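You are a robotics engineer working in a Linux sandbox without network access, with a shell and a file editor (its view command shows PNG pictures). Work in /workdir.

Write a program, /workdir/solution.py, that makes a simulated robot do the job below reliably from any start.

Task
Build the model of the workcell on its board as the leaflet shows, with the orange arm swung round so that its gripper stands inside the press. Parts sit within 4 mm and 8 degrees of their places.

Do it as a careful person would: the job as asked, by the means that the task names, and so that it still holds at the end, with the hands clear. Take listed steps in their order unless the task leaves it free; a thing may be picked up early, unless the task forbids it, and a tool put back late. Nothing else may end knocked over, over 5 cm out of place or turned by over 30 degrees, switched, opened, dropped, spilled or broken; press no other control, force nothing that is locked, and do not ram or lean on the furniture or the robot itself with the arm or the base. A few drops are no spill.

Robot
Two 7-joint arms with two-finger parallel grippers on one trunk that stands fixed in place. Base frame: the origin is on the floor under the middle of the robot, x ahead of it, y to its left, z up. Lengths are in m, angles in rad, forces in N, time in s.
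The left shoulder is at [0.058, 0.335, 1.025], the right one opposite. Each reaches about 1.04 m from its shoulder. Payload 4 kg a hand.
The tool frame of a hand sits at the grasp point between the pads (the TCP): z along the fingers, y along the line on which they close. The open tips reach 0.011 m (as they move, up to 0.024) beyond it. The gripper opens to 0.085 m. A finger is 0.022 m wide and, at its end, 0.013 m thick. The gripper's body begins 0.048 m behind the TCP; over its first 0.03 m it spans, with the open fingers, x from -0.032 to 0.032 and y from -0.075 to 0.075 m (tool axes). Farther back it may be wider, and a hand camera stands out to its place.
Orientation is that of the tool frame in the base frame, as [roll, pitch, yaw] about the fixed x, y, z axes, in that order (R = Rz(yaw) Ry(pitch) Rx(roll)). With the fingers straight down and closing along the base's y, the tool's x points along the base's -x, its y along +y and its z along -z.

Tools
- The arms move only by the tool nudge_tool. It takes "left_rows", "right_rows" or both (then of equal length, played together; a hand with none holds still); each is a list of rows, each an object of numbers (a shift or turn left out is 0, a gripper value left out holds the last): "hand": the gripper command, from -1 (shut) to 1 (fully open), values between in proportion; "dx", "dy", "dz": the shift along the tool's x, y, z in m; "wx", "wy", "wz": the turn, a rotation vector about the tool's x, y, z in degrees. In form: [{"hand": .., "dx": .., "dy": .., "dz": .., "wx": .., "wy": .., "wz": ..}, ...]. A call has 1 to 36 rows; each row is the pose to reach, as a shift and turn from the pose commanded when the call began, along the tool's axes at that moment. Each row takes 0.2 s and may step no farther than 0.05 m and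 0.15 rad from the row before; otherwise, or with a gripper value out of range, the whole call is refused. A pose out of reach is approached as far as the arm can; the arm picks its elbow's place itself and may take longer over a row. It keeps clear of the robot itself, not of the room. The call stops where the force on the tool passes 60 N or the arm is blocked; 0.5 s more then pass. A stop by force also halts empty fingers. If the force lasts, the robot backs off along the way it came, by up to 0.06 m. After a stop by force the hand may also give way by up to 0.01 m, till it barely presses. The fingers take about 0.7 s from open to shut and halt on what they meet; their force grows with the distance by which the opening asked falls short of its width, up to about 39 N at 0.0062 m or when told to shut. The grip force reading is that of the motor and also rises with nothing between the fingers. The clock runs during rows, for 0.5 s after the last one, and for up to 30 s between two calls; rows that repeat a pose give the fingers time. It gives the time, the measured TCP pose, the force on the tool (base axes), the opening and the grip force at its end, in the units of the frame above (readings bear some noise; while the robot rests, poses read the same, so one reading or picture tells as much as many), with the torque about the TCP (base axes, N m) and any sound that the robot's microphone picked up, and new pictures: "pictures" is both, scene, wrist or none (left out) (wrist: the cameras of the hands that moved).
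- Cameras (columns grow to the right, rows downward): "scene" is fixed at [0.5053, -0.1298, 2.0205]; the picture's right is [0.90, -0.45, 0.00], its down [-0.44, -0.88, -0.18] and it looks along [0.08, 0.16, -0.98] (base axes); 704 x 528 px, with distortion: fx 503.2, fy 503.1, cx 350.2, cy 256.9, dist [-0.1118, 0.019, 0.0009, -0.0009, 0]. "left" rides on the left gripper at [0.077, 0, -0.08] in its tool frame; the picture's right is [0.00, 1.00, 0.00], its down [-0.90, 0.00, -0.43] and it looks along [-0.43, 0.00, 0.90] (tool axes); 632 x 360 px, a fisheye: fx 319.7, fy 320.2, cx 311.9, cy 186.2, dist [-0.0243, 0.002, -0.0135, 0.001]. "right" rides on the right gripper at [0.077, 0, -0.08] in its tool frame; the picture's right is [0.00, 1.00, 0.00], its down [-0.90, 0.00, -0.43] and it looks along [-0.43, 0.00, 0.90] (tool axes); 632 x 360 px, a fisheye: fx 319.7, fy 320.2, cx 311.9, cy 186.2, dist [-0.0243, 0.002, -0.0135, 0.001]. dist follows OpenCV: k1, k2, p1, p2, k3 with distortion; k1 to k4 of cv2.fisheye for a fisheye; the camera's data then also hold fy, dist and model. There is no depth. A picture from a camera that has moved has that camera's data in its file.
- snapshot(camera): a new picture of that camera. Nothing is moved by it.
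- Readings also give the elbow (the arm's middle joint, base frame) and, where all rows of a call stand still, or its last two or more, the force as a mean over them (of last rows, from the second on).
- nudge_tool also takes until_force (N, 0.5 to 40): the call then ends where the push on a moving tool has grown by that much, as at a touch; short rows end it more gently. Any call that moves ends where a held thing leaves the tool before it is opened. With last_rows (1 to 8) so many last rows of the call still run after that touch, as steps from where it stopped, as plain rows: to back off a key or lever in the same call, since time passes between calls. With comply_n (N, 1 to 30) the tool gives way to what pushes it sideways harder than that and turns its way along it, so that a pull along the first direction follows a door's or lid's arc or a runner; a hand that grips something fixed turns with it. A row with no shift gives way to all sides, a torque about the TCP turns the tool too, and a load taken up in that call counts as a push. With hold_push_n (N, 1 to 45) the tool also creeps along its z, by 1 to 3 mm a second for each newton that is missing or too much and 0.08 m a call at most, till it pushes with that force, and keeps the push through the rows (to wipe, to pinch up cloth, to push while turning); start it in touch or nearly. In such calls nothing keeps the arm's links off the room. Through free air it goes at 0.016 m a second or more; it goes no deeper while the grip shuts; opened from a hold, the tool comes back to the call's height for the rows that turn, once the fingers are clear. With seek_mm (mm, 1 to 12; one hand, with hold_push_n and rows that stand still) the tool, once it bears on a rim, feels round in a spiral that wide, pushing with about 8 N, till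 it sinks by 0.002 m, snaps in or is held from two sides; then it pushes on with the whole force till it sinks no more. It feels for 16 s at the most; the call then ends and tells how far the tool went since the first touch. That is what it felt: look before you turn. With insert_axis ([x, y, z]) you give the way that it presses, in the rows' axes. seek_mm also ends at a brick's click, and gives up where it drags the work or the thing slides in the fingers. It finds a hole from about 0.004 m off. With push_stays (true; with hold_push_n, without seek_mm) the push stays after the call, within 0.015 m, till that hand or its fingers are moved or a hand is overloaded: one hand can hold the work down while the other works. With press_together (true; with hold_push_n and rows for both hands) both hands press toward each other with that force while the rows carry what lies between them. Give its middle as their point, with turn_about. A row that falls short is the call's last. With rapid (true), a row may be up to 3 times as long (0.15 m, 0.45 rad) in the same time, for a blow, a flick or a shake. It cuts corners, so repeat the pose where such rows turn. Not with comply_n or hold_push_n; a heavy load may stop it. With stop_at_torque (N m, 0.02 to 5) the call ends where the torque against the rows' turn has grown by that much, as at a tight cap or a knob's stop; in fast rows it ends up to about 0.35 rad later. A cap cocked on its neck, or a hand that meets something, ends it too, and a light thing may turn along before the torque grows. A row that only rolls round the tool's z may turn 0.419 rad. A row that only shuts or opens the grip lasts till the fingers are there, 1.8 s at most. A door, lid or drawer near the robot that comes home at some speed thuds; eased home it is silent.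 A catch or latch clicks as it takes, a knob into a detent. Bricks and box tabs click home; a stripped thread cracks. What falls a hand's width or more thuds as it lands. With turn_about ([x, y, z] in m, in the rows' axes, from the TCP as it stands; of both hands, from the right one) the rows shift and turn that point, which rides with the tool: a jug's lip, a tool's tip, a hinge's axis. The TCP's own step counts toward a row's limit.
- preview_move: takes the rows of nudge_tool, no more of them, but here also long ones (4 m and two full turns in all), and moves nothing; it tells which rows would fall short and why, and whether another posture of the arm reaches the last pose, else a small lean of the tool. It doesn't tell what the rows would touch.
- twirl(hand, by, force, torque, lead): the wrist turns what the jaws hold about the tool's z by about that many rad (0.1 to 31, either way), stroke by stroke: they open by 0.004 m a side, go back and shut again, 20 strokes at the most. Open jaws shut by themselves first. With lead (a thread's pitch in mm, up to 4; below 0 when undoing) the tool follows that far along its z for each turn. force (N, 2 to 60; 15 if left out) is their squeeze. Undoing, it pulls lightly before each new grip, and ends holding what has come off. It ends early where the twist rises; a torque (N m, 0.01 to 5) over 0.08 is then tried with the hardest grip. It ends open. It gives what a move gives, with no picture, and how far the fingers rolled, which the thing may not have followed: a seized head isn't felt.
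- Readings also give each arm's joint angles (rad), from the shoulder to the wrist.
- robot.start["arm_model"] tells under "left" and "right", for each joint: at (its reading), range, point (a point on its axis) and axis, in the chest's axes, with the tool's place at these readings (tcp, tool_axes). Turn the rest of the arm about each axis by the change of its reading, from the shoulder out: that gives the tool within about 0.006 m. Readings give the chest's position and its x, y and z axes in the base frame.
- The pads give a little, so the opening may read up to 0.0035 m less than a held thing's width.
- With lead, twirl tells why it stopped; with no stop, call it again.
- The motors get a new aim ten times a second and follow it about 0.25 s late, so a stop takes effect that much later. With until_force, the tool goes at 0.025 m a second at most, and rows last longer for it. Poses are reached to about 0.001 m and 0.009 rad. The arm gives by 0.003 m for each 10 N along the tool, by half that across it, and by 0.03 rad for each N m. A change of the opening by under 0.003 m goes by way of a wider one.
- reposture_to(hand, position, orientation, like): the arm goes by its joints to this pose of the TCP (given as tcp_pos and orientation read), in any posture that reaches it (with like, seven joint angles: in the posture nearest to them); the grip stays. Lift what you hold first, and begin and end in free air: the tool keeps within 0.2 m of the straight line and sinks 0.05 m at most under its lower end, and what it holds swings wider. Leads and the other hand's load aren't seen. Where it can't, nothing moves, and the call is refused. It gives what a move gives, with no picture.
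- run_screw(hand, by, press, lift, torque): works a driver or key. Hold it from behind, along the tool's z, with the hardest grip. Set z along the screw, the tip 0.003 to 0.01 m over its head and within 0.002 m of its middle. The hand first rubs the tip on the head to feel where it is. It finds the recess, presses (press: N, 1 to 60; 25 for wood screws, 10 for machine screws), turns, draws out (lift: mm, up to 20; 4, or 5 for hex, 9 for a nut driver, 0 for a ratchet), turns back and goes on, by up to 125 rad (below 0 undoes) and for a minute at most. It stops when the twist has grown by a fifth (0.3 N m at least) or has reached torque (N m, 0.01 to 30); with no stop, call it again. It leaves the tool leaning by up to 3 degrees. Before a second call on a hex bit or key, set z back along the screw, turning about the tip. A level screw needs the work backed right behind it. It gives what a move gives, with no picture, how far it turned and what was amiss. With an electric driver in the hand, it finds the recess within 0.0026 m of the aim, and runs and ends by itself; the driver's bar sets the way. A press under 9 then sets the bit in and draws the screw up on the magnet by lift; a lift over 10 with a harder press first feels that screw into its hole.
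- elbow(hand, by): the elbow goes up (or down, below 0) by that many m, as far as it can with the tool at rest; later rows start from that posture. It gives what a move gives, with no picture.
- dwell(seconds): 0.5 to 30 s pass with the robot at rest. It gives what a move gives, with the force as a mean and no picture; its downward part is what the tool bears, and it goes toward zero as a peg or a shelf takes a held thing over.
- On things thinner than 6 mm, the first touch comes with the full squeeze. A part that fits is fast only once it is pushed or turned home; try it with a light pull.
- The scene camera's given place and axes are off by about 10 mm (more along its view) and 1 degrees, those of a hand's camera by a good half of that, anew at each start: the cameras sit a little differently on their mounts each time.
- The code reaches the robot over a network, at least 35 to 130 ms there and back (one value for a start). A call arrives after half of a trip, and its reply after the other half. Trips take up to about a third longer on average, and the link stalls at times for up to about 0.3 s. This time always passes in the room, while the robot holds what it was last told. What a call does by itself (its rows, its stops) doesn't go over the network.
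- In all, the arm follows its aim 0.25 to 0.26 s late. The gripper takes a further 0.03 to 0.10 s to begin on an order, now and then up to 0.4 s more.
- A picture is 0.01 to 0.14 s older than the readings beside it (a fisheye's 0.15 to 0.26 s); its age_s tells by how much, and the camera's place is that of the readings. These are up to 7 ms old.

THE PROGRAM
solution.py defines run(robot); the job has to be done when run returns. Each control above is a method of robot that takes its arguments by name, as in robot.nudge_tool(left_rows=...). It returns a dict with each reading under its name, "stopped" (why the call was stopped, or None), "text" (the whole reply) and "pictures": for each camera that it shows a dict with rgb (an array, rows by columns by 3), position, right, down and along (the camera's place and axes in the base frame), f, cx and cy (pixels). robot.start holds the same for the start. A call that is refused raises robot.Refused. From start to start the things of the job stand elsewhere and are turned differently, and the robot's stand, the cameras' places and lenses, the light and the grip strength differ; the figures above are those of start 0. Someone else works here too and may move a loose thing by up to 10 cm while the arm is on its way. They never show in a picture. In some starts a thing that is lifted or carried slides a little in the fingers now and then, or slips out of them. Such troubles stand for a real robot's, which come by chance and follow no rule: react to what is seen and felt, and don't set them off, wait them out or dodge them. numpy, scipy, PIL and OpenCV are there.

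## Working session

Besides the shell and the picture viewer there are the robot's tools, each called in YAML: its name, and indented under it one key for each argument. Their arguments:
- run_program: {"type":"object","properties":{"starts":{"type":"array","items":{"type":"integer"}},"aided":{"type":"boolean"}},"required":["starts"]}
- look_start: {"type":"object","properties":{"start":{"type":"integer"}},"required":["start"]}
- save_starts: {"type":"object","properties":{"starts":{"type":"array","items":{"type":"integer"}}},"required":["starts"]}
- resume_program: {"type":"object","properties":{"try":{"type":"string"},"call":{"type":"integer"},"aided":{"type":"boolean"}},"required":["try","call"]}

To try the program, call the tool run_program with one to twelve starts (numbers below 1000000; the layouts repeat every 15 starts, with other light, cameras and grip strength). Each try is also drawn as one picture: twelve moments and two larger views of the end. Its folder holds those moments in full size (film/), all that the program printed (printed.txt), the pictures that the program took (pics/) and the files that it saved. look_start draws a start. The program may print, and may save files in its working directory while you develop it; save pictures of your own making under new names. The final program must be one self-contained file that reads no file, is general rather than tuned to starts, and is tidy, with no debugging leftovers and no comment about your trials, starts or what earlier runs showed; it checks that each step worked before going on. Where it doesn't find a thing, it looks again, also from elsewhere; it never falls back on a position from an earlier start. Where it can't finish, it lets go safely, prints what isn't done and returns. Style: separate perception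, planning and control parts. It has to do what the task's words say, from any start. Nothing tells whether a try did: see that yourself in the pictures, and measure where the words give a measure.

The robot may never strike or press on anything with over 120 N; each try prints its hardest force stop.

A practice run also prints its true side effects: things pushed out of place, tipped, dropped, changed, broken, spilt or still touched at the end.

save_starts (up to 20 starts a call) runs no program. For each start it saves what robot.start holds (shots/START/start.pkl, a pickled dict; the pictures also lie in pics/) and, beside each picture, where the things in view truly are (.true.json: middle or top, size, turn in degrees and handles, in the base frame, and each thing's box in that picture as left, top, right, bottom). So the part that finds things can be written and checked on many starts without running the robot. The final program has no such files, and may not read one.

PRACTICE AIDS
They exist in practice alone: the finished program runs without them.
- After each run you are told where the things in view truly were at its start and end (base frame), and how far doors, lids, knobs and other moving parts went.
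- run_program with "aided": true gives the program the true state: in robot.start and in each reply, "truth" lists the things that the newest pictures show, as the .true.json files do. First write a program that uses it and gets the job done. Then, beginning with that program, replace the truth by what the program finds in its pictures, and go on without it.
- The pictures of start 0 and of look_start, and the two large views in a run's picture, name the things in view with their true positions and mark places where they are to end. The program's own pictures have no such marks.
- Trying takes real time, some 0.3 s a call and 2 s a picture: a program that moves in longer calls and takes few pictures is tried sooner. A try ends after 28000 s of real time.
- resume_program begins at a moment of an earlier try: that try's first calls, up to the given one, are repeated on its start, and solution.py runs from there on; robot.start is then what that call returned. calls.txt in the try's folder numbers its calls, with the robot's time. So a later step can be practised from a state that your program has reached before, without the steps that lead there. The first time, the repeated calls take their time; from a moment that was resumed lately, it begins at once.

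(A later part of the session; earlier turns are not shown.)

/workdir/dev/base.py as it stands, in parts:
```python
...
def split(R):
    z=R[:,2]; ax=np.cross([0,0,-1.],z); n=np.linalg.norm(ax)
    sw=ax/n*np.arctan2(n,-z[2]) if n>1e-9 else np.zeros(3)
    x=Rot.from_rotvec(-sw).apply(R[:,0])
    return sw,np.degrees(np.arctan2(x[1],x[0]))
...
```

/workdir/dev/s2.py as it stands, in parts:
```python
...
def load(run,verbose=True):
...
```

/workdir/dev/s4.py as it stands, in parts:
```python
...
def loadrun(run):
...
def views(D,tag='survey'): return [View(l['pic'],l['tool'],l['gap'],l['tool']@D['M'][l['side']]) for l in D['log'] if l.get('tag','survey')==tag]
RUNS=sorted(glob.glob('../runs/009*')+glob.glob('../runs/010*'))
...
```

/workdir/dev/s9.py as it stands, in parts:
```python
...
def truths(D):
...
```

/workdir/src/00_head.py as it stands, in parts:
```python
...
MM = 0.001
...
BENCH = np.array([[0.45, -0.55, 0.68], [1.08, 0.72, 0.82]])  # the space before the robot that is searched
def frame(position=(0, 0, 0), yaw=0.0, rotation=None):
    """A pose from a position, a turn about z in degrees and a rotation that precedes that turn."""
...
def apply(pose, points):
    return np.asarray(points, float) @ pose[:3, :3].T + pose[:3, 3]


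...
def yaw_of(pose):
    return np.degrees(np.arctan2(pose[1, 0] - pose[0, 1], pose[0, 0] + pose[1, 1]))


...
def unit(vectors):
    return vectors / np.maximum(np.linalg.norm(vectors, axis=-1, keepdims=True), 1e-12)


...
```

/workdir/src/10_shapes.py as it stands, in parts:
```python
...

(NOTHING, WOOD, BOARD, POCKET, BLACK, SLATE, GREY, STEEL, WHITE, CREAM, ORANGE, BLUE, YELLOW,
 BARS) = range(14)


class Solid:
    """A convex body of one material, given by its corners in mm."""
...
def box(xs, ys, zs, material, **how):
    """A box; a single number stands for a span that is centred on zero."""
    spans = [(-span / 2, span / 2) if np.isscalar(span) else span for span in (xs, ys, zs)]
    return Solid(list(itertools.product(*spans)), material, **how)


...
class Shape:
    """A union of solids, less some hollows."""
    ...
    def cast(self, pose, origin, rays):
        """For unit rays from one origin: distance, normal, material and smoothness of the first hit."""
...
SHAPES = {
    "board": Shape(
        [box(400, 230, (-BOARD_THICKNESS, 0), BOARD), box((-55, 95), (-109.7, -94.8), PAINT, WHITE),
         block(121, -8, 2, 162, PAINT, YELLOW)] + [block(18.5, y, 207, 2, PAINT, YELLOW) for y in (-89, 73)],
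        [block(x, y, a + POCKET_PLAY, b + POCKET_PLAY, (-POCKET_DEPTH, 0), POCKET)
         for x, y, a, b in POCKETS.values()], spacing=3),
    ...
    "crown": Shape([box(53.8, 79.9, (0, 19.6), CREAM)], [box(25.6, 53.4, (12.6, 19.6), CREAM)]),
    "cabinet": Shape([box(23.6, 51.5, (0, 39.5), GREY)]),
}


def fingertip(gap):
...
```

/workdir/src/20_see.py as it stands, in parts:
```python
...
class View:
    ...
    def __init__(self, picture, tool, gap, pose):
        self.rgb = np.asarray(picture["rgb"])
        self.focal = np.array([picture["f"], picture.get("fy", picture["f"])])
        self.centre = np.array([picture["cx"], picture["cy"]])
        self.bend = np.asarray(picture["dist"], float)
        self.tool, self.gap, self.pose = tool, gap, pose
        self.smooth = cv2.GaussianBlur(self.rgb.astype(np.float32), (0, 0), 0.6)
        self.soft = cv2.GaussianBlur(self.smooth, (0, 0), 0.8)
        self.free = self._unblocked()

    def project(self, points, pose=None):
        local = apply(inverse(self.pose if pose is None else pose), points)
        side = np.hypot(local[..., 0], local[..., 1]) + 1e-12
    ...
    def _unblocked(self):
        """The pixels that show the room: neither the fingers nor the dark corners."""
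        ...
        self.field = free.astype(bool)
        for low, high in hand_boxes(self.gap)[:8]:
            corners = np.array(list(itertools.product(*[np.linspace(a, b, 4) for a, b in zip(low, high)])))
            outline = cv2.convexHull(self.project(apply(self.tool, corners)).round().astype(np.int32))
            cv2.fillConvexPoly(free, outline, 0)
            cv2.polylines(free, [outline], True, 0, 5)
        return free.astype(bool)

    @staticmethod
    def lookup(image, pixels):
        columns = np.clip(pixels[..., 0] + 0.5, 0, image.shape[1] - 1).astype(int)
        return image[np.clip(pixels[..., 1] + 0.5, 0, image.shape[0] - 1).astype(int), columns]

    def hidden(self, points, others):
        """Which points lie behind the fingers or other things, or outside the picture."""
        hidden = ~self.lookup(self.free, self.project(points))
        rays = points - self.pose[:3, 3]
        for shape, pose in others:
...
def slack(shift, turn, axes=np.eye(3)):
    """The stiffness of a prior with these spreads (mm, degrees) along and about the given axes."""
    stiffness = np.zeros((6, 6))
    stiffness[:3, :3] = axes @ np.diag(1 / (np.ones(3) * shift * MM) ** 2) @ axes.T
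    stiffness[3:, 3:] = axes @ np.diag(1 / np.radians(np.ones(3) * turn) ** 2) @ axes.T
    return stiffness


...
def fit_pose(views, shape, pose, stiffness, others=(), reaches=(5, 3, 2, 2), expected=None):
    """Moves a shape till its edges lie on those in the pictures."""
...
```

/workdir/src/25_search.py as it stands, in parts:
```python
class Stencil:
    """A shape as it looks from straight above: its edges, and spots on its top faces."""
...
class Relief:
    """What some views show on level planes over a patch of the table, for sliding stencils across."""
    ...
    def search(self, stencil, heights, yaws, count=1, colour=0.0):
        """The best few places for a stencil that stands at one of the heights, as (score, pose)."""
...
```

View /workdir/v/a.png

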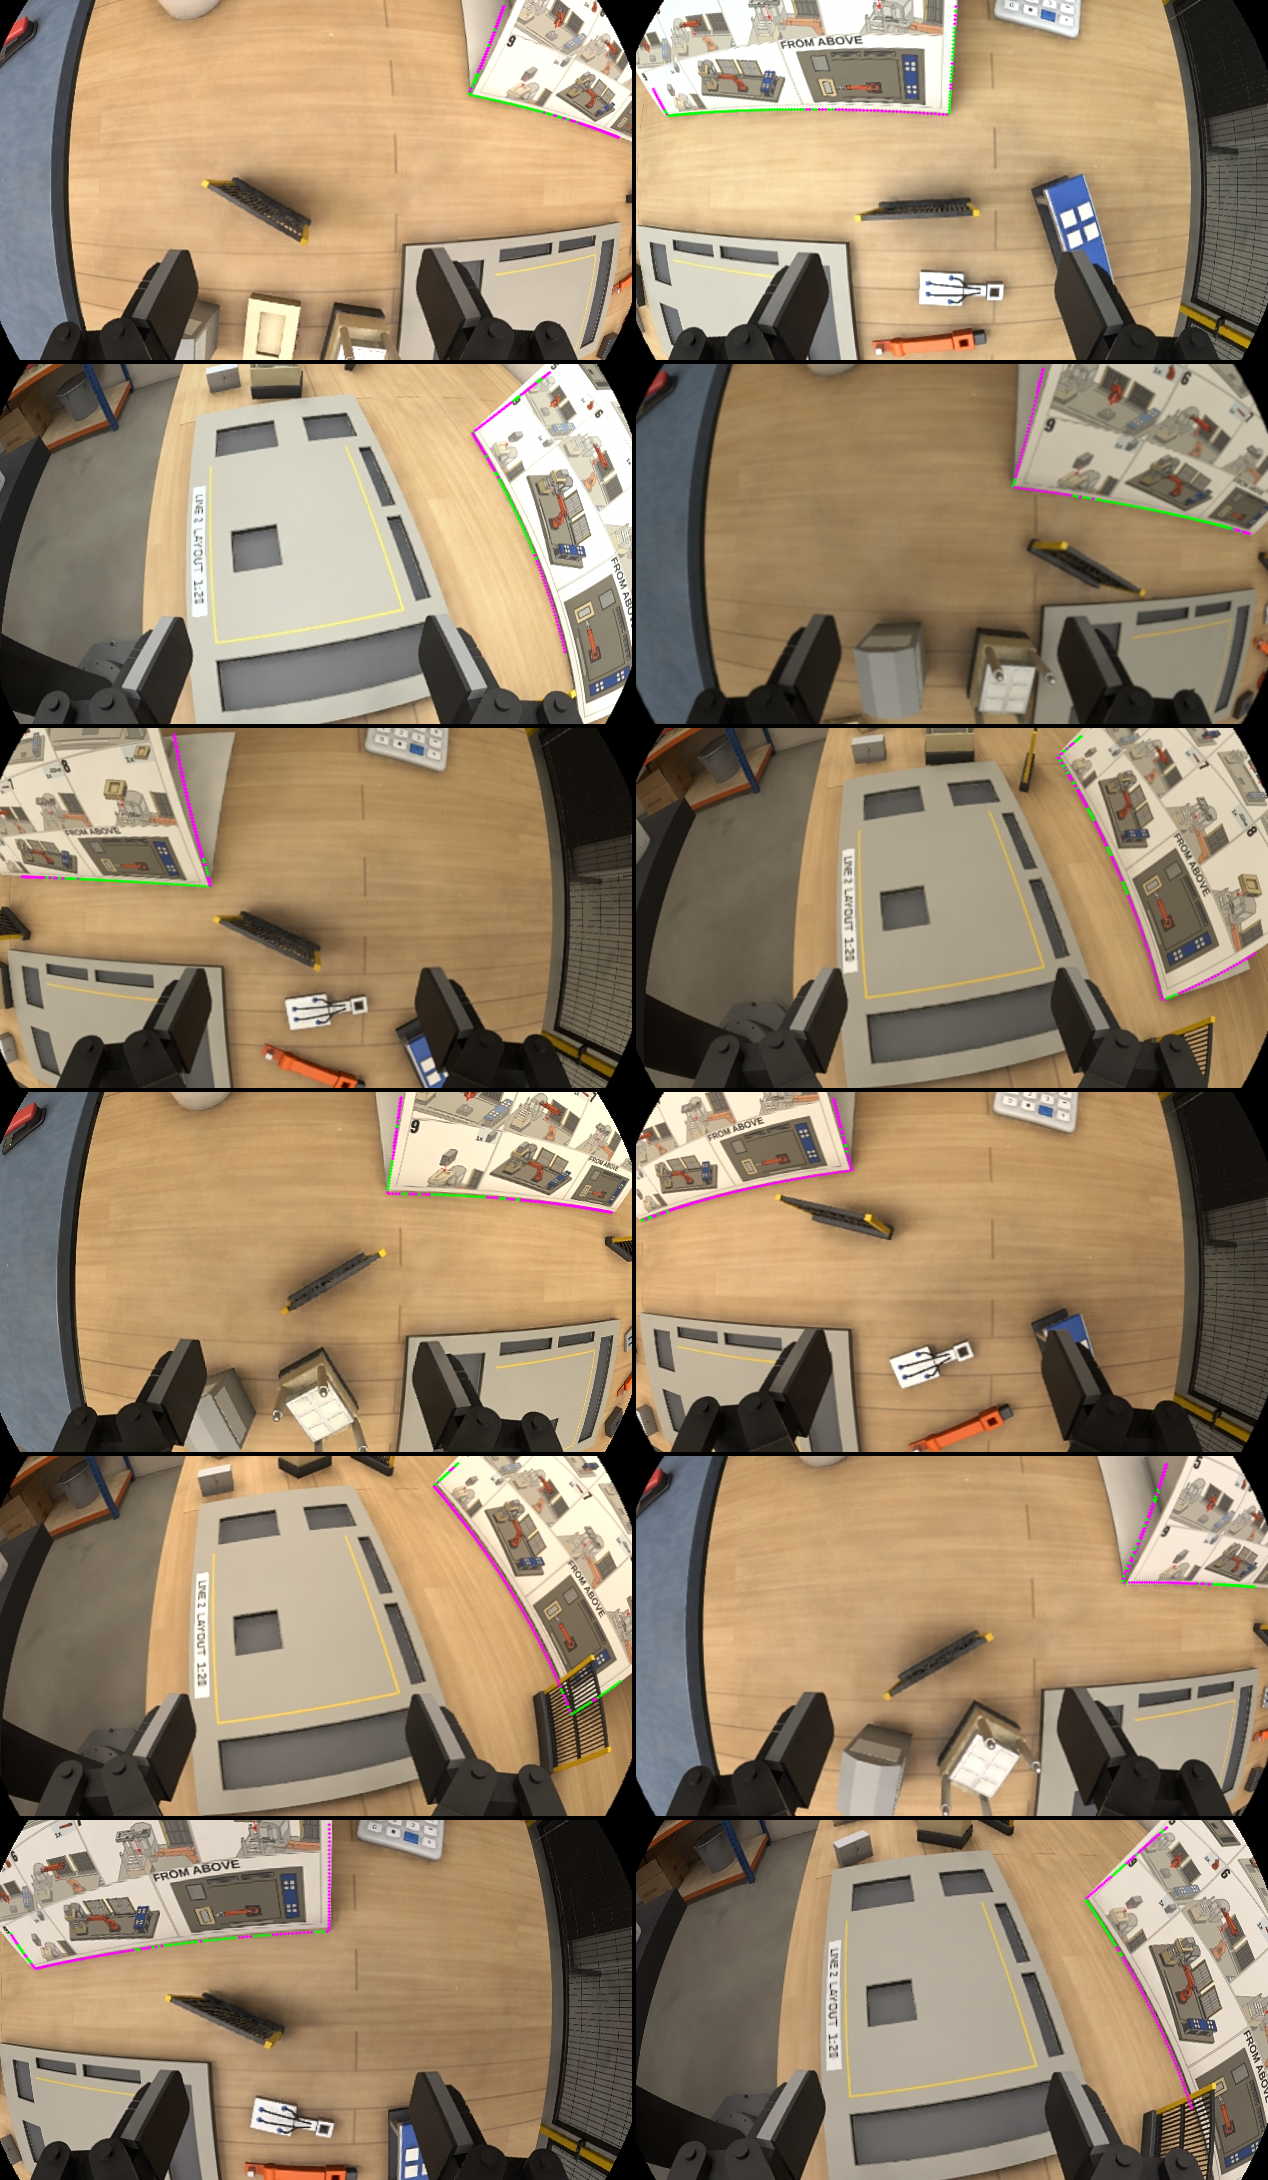

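```bash
cd /workdir && python - <<'E'
import re
s=open('src/10_shapes.py').read()
s=s.replace('''(NOTHING, WOOD, BOARD, POCKET, BLACK, SLATE, GREY, STEEL, WHITE, CREAM, ORANGE, BLUE, YELLOW,
 BARS) = range(14)
''','''NOTHING, BOARD, POCKET, BLACK, SLATE, GREY, STEEL, WHITE, CREAM, ORANGE, BLUE, YELLOW, BARS, PRINT = range(14)

# The ranges of log brightness, log red to green and log blue to green, each beside that of the bench's wood.
COLOURS = {
    BOARD: ((-0.2, 0.3), (-0.19, -0.11), (0.15, 0.27)), POCKET: ((-1.2, -0.3), (-0.21, -0.08), (0.15, 0.35)),
    BLACK: ((-2.0, -0.7), (-0.2, -0.02), (0.08, 0.35)), SLATE: ((-1.2, -0.3), (-0.2, -0.04), (0.12, 0.35)),
    GREY: ((-0.6, 0.4), (-0.2, -0.06), (0.14, 0.32)), STEEL: ((-0.5, 0.6), (-0.22, -0.05), (0.13, 0.33)),
    WHITE: ((0.2, 0.7), (-0.2, -0.1), (0.2, 0.32)), CREAM: ((-0.4, 0.5), (-0.17, -0.06), (-0.03, 0.14)),
    ORANGE: ((-1.3, 0.0), (0.3, 0.9), (-0.7, -0.1)), BLUE: ((-1.0, 0.1), (-0.7, -0.3), (0.55, 1.0)),
    YELLOW: ((-0.5, 0.4), (-0.08, 0.14), (-1.2, -0.35)), BARS: ((-1.8, -0.4), (-0.18, 0.06), (-0.05, 0.3)),
    PRINT: ((-0.6, 0.7), (-0.2, -0.08), (0.14, 0.3))}
''')
s=s.replace('''    "cabinet": Shape([box(23.6, 51.5, (0, 39.5), GREY)]),
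''','''    "cabinet": Shape([box(23.6, 51.5, (0, 39.5), GREY)]),
    "leaflet": Shape([Solid([(x, y + back, z) for x in (-210, 210) for y, z in ((-96, 0), (57, 265))
                             for back in (0, 4)], PRINT)], spacing=4),
''')
open('src/10_shapes.py','w').write(s)
s=open('src/20_see.py').read()
s=s.replace('''        self.free = self._unblocked()

''','''        self.free = self._unblocked()
        self.colours, self.likenesses = self._colours(), {}

''')
s=s.replace('''    @staticmethod
    def lookup(''','''    def _colours(self):
        """The picture in the terms of COLOURS, which hardly depend on the light."""
        red, green, blue = np.log(self.smooth + 6).transpose(2, 0, 1)
        colours = np.dstack([green, red - green, blue - green])
        wood = self.free & (np.abs(colours - [5.1, 0.24, -0.4]) < [0.8, 0.16, 0.25]).all(2)
        return colours - (np.median(colours[wood], axis=0) if wood.mean() > 0.02 else [5.1, 0.21, -0.33])

    def likeness(self, material):
        """From 0 to 1, how much each pixel looks like the material."""
        if material not in self.likenesses:
            low, high = np.transpose(COLOURS[material])
            excess = (self.colours - np.clip(self.colours, low, high)) / [0.15, 0.04, 0.05]
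            self.likenesses[material] = np.exp(-0.5 * (excess ** 2).sum(2)).astype(np.float32)
        return self.likenesses[material]

    @staticmethod
    def lookup(''')
open('src/20_see.py','w').write(s.rstrip('\n')+'\n')
s=open('src/25_search.py').read()
open('src/25_search.py','w').write('\n\n'+s.strip('\n')+'\n')
E
cd dev && cat > p2.py <<'E'
from s9 import *
SYM=dict(conveyor=180,vat=180,press=180,fence=180,pedestal=90,arm=360,forearm=360,gripper=360,crown=180,cabinet=180,leaflet=360)
def colour_share(views,shape,pose,others=()):
    vals=[]
    pts=apply(pose,shape.face_points); nn=shape.face_normals@pose[:3,:3].T
    for v in views:
        eye=v.pose[:3,3]; rays=unit(pts-eye); facing=-(nn*rays).sum(1)
        k=np.flatnonzero((facing>0.25)&v.lookup(v.free,v.project(pts)))
        k=k[::max(1,len(k)//300)]
        k=k[shape.cast(pose,eye,rays[k])[0]>np.linalg.norm(pts[k]-eye,axis=1)-MM]
        k=k[~v.hidden(pts[k],others)]
        px=v.project(pts[k])
        for m in set(shape.face_materials[k]): vals.append(v.lookup(v.likeness(m),px[shape.face_materials[k]==m]))
    return np.concatenate(vals).mean() if vals else 0
ST={n:Stencil(SHAPES[n],np.eye(4)) for n in SYM}
for r in RUNS[int(sys.argv[1]):int(sys.argv[2])]:
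    D=loadrun(r); V=views(D); T=truths(D); t=T.pop('leaflet'); T.pop('others',0); T['leaflet']=('leaflet',frame([*t['centre'][:2],0.74],t['yaw']))
    z=D['B'][2,3]-0.014; t0=time.time(); R=Relief(V,*BENCH[:,:2],0.1); RL=Relief(V,*(BENCH[:,:2]+[[0,0],[.1,0]]),0.25,4*MM); print(r)
    for n in SYM:
        t0=time.time(); C=(RL if n=='leaflet' else R).search(ST[n],[z],np.arange(0,SYM[n],max(3,min(10,np.degrees(0.004/ST[n].radius)))),4,0.7); t1=time.time()
        out=[]
        for s,P in C:
            near=sorted(V,key=lambda v:np.linalg.norm(v.pose[:2,3]-P[:2,3]))[:5]
            f=fit_pose(near,SHAPES[n],P,slack([4,4,.3],[.05,.05,6]),reaches=(4,3,2,2)); c=colour_share(near,SHAPES[n],f.pose)
            e=min([(np.linalg.norm(apply(Q,SHAPES[n].middle)-apply(f.pose,SHAPES[n].middle))*1e3,abs((yaw_of(Q)-yaw_of(f.pose)+SYM[n]/2)%SYM[n]-SYM[n]/2)) for a,Q in T.values() if a==n])
            out.append(f"{'*' if e[0]<5 and e[1]<6 else ' '}{s:.2f} s{f.support:.2f} n{f.count:4d} c{c:.2f} e{e[0]:5.1f}/{e[1]:4.1f}")
        print(n.ljust(9),f'{t1-t0:4.1f} {time.time()-t1:3.1f}',' |'.join(out))
E
python p2.py 3 6
```

```text
../runs/010_start4
conveyor   3.4 0.6 *1.21 s0.95 n 555 c0.84 e  1.5/ 0.0 | 0.90 s0.51 n 567 c0.59 e 18.8/ 0.0 | 0.69 s0.31 n 351 c0.40 e 77.6/ 2.4 | 0.66 s0.34 n 558 c0.39 e 37.4/ 1.8
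vat        2.7 0.1 *1.23 s0.82 n 497 c0.90 e  1.9/ 0.0 | 0.94 s0.34 n 501 c1.00 e493.2/78.0 | 0.91 s0.44 n 577 c0.83 e567.0/87.1 | 0.90 s0.34 n 787 c0.48 e182.0/10.4
press      3.4 0.7 *1.01 s0.81 n 775 c0.58 e  1.2/ 0.4 | 0.79 s0.41 n 603 c0.64 e531.6/80.1 | 0.77 s0.41 n 682 c0.47 e506.7/80.2 | 0.73 s0.21 n 646 c0.48 e 89.2/ 3.3
fence      1.7 0.6 *1.09 s0.85 n 907 c0.81 e  0.7/ 0.1 |*1.03 s1.00 n 488 c0.75 e  1.4/ 0.4 | 0.81 s0.23 n1784 c0.24 e220.0/ 2.0 | 0.79 s0.30 n1702 c0.23 e309.5/30.1
pedestal   0.9 0.2 *1.15 s0.88 n 165 c0.50 e  1.4/ 1.1 | 1.06 s0.36 n 750 c0.79 e233.3/ 6.4 | 0.99 s0.28 n 810 c0.96 e395.9/ 7.2 | 0.96 s0.32 n 663 c0.97 e388.8/ 6.9
arm        3.3 0.4 *0.80 s0.91 n 635 c0.76 e  1.3/ 0.8 | 0.51 s0.29 n 562 c0.35 e124.6/177.3 | 0.50 s0.36 n 634 c0.36 e116.6/ 1.1 | 0.32 s0.17 n 215 c0.05 e 85.7/18.5
forearm    2.8 0.4 *1.06 s0.91 n1025 c0.79 e  1.2/ 0.4 | 0.93 s0.57 n 934 c0.67 e  4.2/179.3 | 0.54 s0.50 n1328 c0.12 e312.3/172.1 | 0.54 s0.48 n1375 c0.13 e248.2/ 7.9
gripper    1.7 0.4 *1.03 s0.88 n1086 c0.85 e  0.8/ 0.6 | 0.90 s0.18 n1142 c0.94 e478.8/ 9.0 | 0.88 s0.09 n1685 c0.97 e426.7/ 3.0 | 0.88 s0.09 n1358 c0.97 e470.2/176.9
crown      0.4 0.1 *1.12 s0.80 n 697 c0.89 e  1.8/ 0.5 | 0.81 s0.51 n 513 c0.79 e618.8/82.3 | 0.77 s0.49 n 425 c0.68 e631.2/79.2 | 0.75 s0.10 n 319 c0.90 e291.6/75.3
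cabinet    0.2 0.1 *1.39 s0.93 n 180 c0.93 e  1.4/ 0.9 | 0.93 s0.44 n 221 c0.99 e675.4/74.8 | 0.90 s0.36 n 630 c0.85 e346.3/86.5 | 0.90 s0.33 n 156 c0.54 e657.6/ 2.8
leaflet    6.8 0.1  1.23 s0.68 n 415 c0.93 e  6.0/ 0.2 | 0.96 s0.22 n 349 c0.74 e392.6/ 5.3 | 0.95 s0.17 n 332 c0.71 e320.6/174.8 | 0.93 s0.74 n  39 c0.58 e155.5/179.9
../runs/010_start5
conveyor   2.1 0.7 *1.24 s0.76 n 574 c0.80 e  1.1/ 0.1 | 0.91 s0.37 n 558 c0.49 e 20.4/ 2.5 | 0.86 s0.35 n 554 c0.45 e 19.5/ 3.0 | 0.69 s0.27 n 553 c0.27 e 77.3/ 0.6
vat        1.9 0.1 *1.18 s0.88 n 504 c0.97 e  0.8/ 0.3 | 0.98 s0.32 n 609 c0.82 e542.4/82.9 | 0.96 s0.22 n 570 c0.31 e947.5/ 3.8 | 0.93 s0.25 n 591 c0.32 e945.5/ 4.0
press      3.6 1.1 *1.01 s0.85 n 758 c0.72 e  1.2/ 0.2 | 0.80 s0.30 n1256 c0.51 e378.7/77.2 | 0.79 s0.35 n1227 c0.51 e367.7/82.8 | 0.78 s0.38 n1225 c0.50 e396.0/82.8
fence      1.7 0.6 *1.01 s0.92 n 669 c0.75 e  0.9/ 0.3 |*0.97 s0.64 n1660 c0.79 e  0.7/ 0.3 | 0.75 s0.25 n1528 c0.18 e197.8/25.4 | 0.73 s0.27 n1397 c0.24 e152.9/27.0
pedestal   1.4 0.2  1.07 s0.38 n 807 c0.77 e226.8/ 8.2 | 1.00 s0.34 n 814 c0.98 e392.8/ 7.6 |*0.99 s0.88 n 201 c0.46 e  0.8/ 0.4 | 0.97 s0.33 n 648 c0.95 e423.5/ 7.9
arm        3.2 0.3 *0.81 s0.86 n 283 c0.79 e  0.7/ 3.0 | 0.55 s0.21 n 493 c0.49 e 76.7/ 9.7 | 0.52 s0.22 n 482 c0.39 e101.1/167.3 | 0.46 s0.23 n 367 c0.56 e 59.2/17.1
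forearm    2.9 0.7 *1.11 s0.90 n 746 c0.84 e  0.7/ 0.1 | 1.00 s0.53 n 749 c0.72 e  8.1/177.7 | 0.53 s0.46 n1351 c0.13 e330.9/154.8 | 0.52 s0.47 n1278 c0.14 e266.8/23.4
gripper    1.7 0.4 *1.02 s0.82 n 981 c0.86 e  1.0/ 1.0 | 0.88 s0.39 n1561 c0.88 e334.5/179.2 | 0.88 s0.09 n1704 c0.98 e423.4/ 8.7 | 0.87 s0.08 n1385 c0.98 e464.8/171.2
crown      0.4 0.1 *1.32 s1.00 n 437 c0.96 e  1.1/ 0.1 | 0.75 s0.41 n1181 c0.67 e589.9/67.1 | 0.72 s0.07 n 326 c0.83 e167.5/78.0 | 0.72 s0.07 n 350 c0.82 e179.3/78.4
cabinet    0.2 0.1 *1.33 s0.99 n 161 c1.00 e  0.8/ 0.1 | 0.90 s0.26 n 677 c0.84 e329.5/83.0 | 0.89 s0.31 n 701 c0.86 e380.0/83.0 | 0.88 s0.35 n 739 c0.84 e278.0/83.2
leaflet    6.6 0.1 *1.22 s0.84 n 441 c0.93 e  2.3/ 0.3 | 1.00 s0.16 n 388 c0.75 e339.4/ 5.5 | 0.96 s0.19 n 329 c0.73 e270.1/172.0 | 0.93 s0.14 n 366 c0.78 e275.4/171.9
../runs/010_start6
conveyor   2.2 0.6 *1.18 s0.97 n 407 c0.85 e  1.4/ 0.3 | 0.86 s0.42 n 438 c0.59 e 18.6/ 0.4 | 0.66 s0.33 n 270 c0.42 e 76.9/ 3.4 | 0.65 s0.31 n 469 c0.34 e 37.8/ 0.5
vat        2.6 0.1 *1.26 s0.75 n 509 c0.92 e  1.0/ 0.6 | 0.93 s0.40 n 289 c0.82 e631.8/67.5 | 0.93 s0.51 n 540 c0.86 e484.6/67.5 | 0.92 s0.49 n 559 c0.93 e439.6/68.2
press      3.3 0.7 *0.95 s0.82 n 759 c0.70 e  1.7/ 0.3 | 0.81 s0.40 n 818 c0.59 e461.9/66.3 | 0.76 s0.38 n 796 c0.54 e474.1/73.4 | 0.74 s0.13 n 265 c0.63 e315.4/58.8
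fence      1.1 0.5 *1.04 s0.89 n 612 c0.71 e  1.2/ 1.9 |*0.99 s0.83 n 894 c0.67 e  1.8/ 0.1 | 0.81 s0.27 n1592 c0.21 e189.4/15.1 | 0.77 s0.33 n1346 c0.24 e262.6/31.0
pedestal   1.3 0.2  1.11 s0.31 n 764 c0.79 e235.7/36.1 | 1.03 s0.26 n 808 c0.97 e398.6/35.6 | 1.03 s0.39 n 621 c0.95 e424.7/35.9 |*1.01 s0.94 n 196 c0.45 e  1.3/ 0.6
arm        3.8 0.5 *0.79 s0.93 n 377 c0.66 e  1.0/ 1.7 | 0.43 s0.18 n 586 c0.28 e132.7/123.2 | 0.42 s0.21 n 737 c0.28 e131.8/24.3 | 0.42 s0.31 n 568 c0.52 e113.1/148.2
forearm    2.8 0.4 *1.14 s0.96 n 772 c0.84 e  1.5/ 0.1 | 1.02 s0.56 n 751 c0.74 e  5.1/177.6 | 0.53 s0.51 n1278 c0.14 e348.8/153.8 | 0.53 s0.49 n1312 c0.14 e284.3/25.8
gripper    1.8 0.4 *1.01 s0.90 n 915 c0.85 e  1.3/ 0.4 | 0.88 s0.19 n1104 c0.91 e450.7/13.6 | 0.88 s0.10 n1706 c0.97 e402.9/20.1 | 0.88 s0.10 n1334 c0.97 e443.0/159.8
crown      0.4 0.1 *1.32 s0.99 n 365 c0.98 e  1.3/ 0.6 | 0.77 s0.62 n 816 c0.65 e655.6/58.0 | 0.72 s0.09 n 348 c0.84 e175.8/60.9 | 0.72 s0.12 n 321 c0.68 e140.9/62.5
cabinet    0.2 0.1 *1.36 s0.99 n 159 c1.00 e  0.6/ 0.2 | 0.92 s0.60 n 313 c0.77 e608.1/85.0 | 0.90 s0.27 n 677 c0.82 e320.9/89.7 | 0.89 s0.34 n 666 c0.84 e274.9/88.8
leaflet    6.5 0.1 *1.16 s0.80 n 303 c0.92 e  3.0/ 0.4 | 0.99 s0.23 n 399 c0.71 e401.0/ 0.1 | 0.98 s0.21 n 332 c0.71 e326.3/179.9 | 0.96 s0.27 n 370 c0.71 e376.2/ 6.4
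```

```bash
cd /workdir && python - <<'E'
import pickle,glob,numpy as np
for f in sorted(glob.glob('shots/*/start.pkl')):
    s=pickle.load(open(f,'rb')); print(f.split('/')[1],s['chest position'],s['chest axes'][0],s['left_tcp_pos'],s['right_tcp_pos'],s['left_joint angles'][6],s['right_joint angles'][6])
print(list(s))
E
cat runs/010_start9/printed.txt | cut -c1-250 | sed -n 12,24p; ls runs/010_start9 runs/010_start9/film; sed -n 60,80p runs/010_start9/calls.txt | cut -c1-220
```

```text
0 [-0.0008, 0.0, 1.0253] [1.0, -0.0004, 0.0] [0.4984, 0.2169, 1.0419] [0.3091, -0.5733, 1.0635] 2.389 -2.353
1 [-0.0004, 0.0, 1.0249] [1.0, -0.0004, 0.0] [0.5085, 0.1886, 1.0461] [0.4923, -0.2297, 0.983] 2.604 2.443
10 [0.0017, 0.0001, 1.0239] [1.0, -0.0004, 0.0] [0.4377, 0.1427, 1.0588] [0.4863, -0.244, 1.0055] 2.56 2.52
11 [0.0003, 0.0005, 1.0244] [1.0, -0.0004, 0.0] [0.4069, 0.6498, 1.0436] [0.4287, -0.1676, 1.0742] -2.435 2.506
12 [0.0001, 0.0003, 1.0239] [1.0, -0.0004, 0.0] [0.4947, 0.2259, 1.0657] [0.5031, -0.2049, 1.007] 2.443 2.489
13 [-0.0002, -0.0015, 1.0251] [1.0, -0.0004, 0.0] [0.4952, 0.2254, 1.0056] [0.4843, -0.2457, 1.0281] 2.667 2.442
14 [0.0002, -0.0003, 1.0248] [1.0, 0.0, 0.0] [0.5036, 0.202, 1.0388] [0.4293, -0.1659, 1.0844] 2.545 2.51
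2 [-0.0, 0.0017, 1.0253] [1.0, 0.0, 0.0] [0.5052, 0.2006, 1.0325] [0.4318, -0.1566, 1.0704] 2.606 2.496
3 [0.0002, 0.0004, 1.0251] [1.0, -0.0004, 0.0] [0.4816, 0.251, 1.0703] [0.4853, -0.2457, 1.0004] 2.606 2.532
4 [-0.0002, -0.0008, 1.0247] [1.0, -0.0004, 0.0] [0.4987, 0.2164, 1.042] [0.4945, -0.2244, 1.0585] 2.388 2.501
5 [0.0003, -0.0005, 1.0251] [1.0, 0.0, 0.0] [0.5186, 0.1659, 1.0167] [0.5073, -0.1935, 0.9862] 2.557 2.452
6 [0.0, -0.0003, 1.0255] [1.0, -0.0004, 0.0] [0.5017, 0.2091, 0.9995] [0.4951, -0.2235, 1.0533] 2.588 2.464
7 [-0.0007, -0.0006, 1.0252] [1.0, 0.0, 0.0] [0.4825, 0.2511, 1.0467] [0.5092, -0.1876, 0.9852] 2.749 2.461
8 [-0.0008, 0.0008, 1.0255] [1.0, -0.0004, 0.0] [0.5094, 0.1894, 1.0359] [0.5072, -0.1947, 0.9833] 2.498 2.466
9 [0.0012, 0.0017, 1.0253] [1.0, 0.0, 0.0] [0.5125, 0.18, 1.017] [0.3136, -0.5698, 1.0792] 2.517 -2.37
['stopped', 'text', 't', 'left_tcp_pos', 'left_orientation', 'left_force', 'left_torque', 'left_finger_gap', 'left_grip_force', 'left_joint angles', 'left_elbow', 'right_tcp_pos', 'right_orientation', 'right_force', 'right_torque', 'right_finger_gap', 'right_grip_force', 'right_joint angles', 'right_elbow', 'chest position', 'chest axes', 'pictures']
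right [ 0.4  0.2 -1.7 -1.   2.4  6.7] [ 0.3  0.2 -1.6 -2.9  2.1  7.7] [ 0.3  0.2 -1.6 -2.9  2.1  7.7]
board [684.95 109.69 752.88] -89.95434131991199
gap 0.0441
held 0.7516339869281046 153 [-1.28 -0.64 -0.56 -0.37 -0.85 -1.27]
  stopped stopped in row 6 (right hand): the held thing left the tool; the commanded pose is now the measured one
servo err [-0.44  1.04  0.2  -7.43 -0.08  6.67] byreading [-1.57 -0.44  0.61 -1.45  1.17  8.2 ] 0.68 319 0.03 118 inhand [-0.02  0.05 -0.  ]
servo err [-0.4   0.19  0.17  1.33  1.05 -2.3 ] byreading [ 0.19  0.17  0.41  7.73  2.23 -1.82] 0.69 320 0.03 118 inhand [-0.02 -0.02 -0.  ]
servo err [ 0.73  0.35 -0.79  1.27  1.03 -1.53] byreading [ 0.79 -0.83 -0.19  7.73  2.23 -1.82] 0.67 306 0.03 118 inhand [-0. -0. -0.]
servoed err [-0.47  0.12  0.14  1.77  1.23 -2.39] byreading [-1.51 -0.13 -0.59  7.73  2.23 -1.82] 0.68 320 0.04 118 inhand [-0.02 -0.03 -0.  ]
step[0.3, 0, 0, 0, 0, 0] err [-0.46  0.17  0.17  1.76  1.16 -2.26] byreading [-1.51 -0.13 -0.49  7.73  2.23 -1.82] 0.69 320 0.04 118 inhand [-0.03  0.    0.  ]
step[0, 0.3, 0, 0, 0, 0] err [-0.43  0.19  0.15  1.51  1.06 -2.37] byreading [-1.51 -0.13 -0.49  7.73  2.23 -1.82] 0.69 320 0.05 118 inhand [-0.02  0.01  0.  ]
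step[-0.3, -0.3, 0, 0, 0, 3] err [-0.54  0.14  0.13  1.63  0.61  7.09] byreading [-1.44 -0.13 -0.59  7.74  0.25  5.19] 0.69 319 0.03 118 inhand [-0.03 -0.03 -0.  ]
step[0, 0, 0, 0, 0, -3] err [-0.52  0.09  0.14  1.7   0.68  7.01] byreading [-1.44 -0.13 -0.49  7.74  0.25  5.19] 0.68 319 0.03 118 inhand [-0.   -0.07 -0.  ]
runs/010_start9:
cal.pkl
calls.txt
film
film.png
log.pkl
pics
printed.txt
solution.py

runs/010_start9/film:
00_0s.png
01_13s.png
02_31s.png
03_42s.png
04_56s.png
05_74s.png
06_89s.png
07_108s.png
08_121s.png
09_136s.png
10_161s.png
11_186s.png
60 95.9 s nudge_tool
61 97.0 s dwell
62 97.1 s snapshot
63 99.3 s nudge_tool
64 101.8 s nudge_tool
65 103.4 s nudge_tool
66 104.5 s dwell
67 104.7 s snapshot
68 105.9 s nudge_tool
69 107.0 s dwell
70 107.1 s snapshot
71 108.4 s nudge_tool
72 109.5 s dwell
73 109.6 s snapshot
74 110.8 s nudge_tool
75 112.0 s dwell
76 112.0 s snapshot
77 113.3 s nudge_tool
78 114.4 s dwell
79 114.5 s snapshot
80 115.8 s nudge_tool
```

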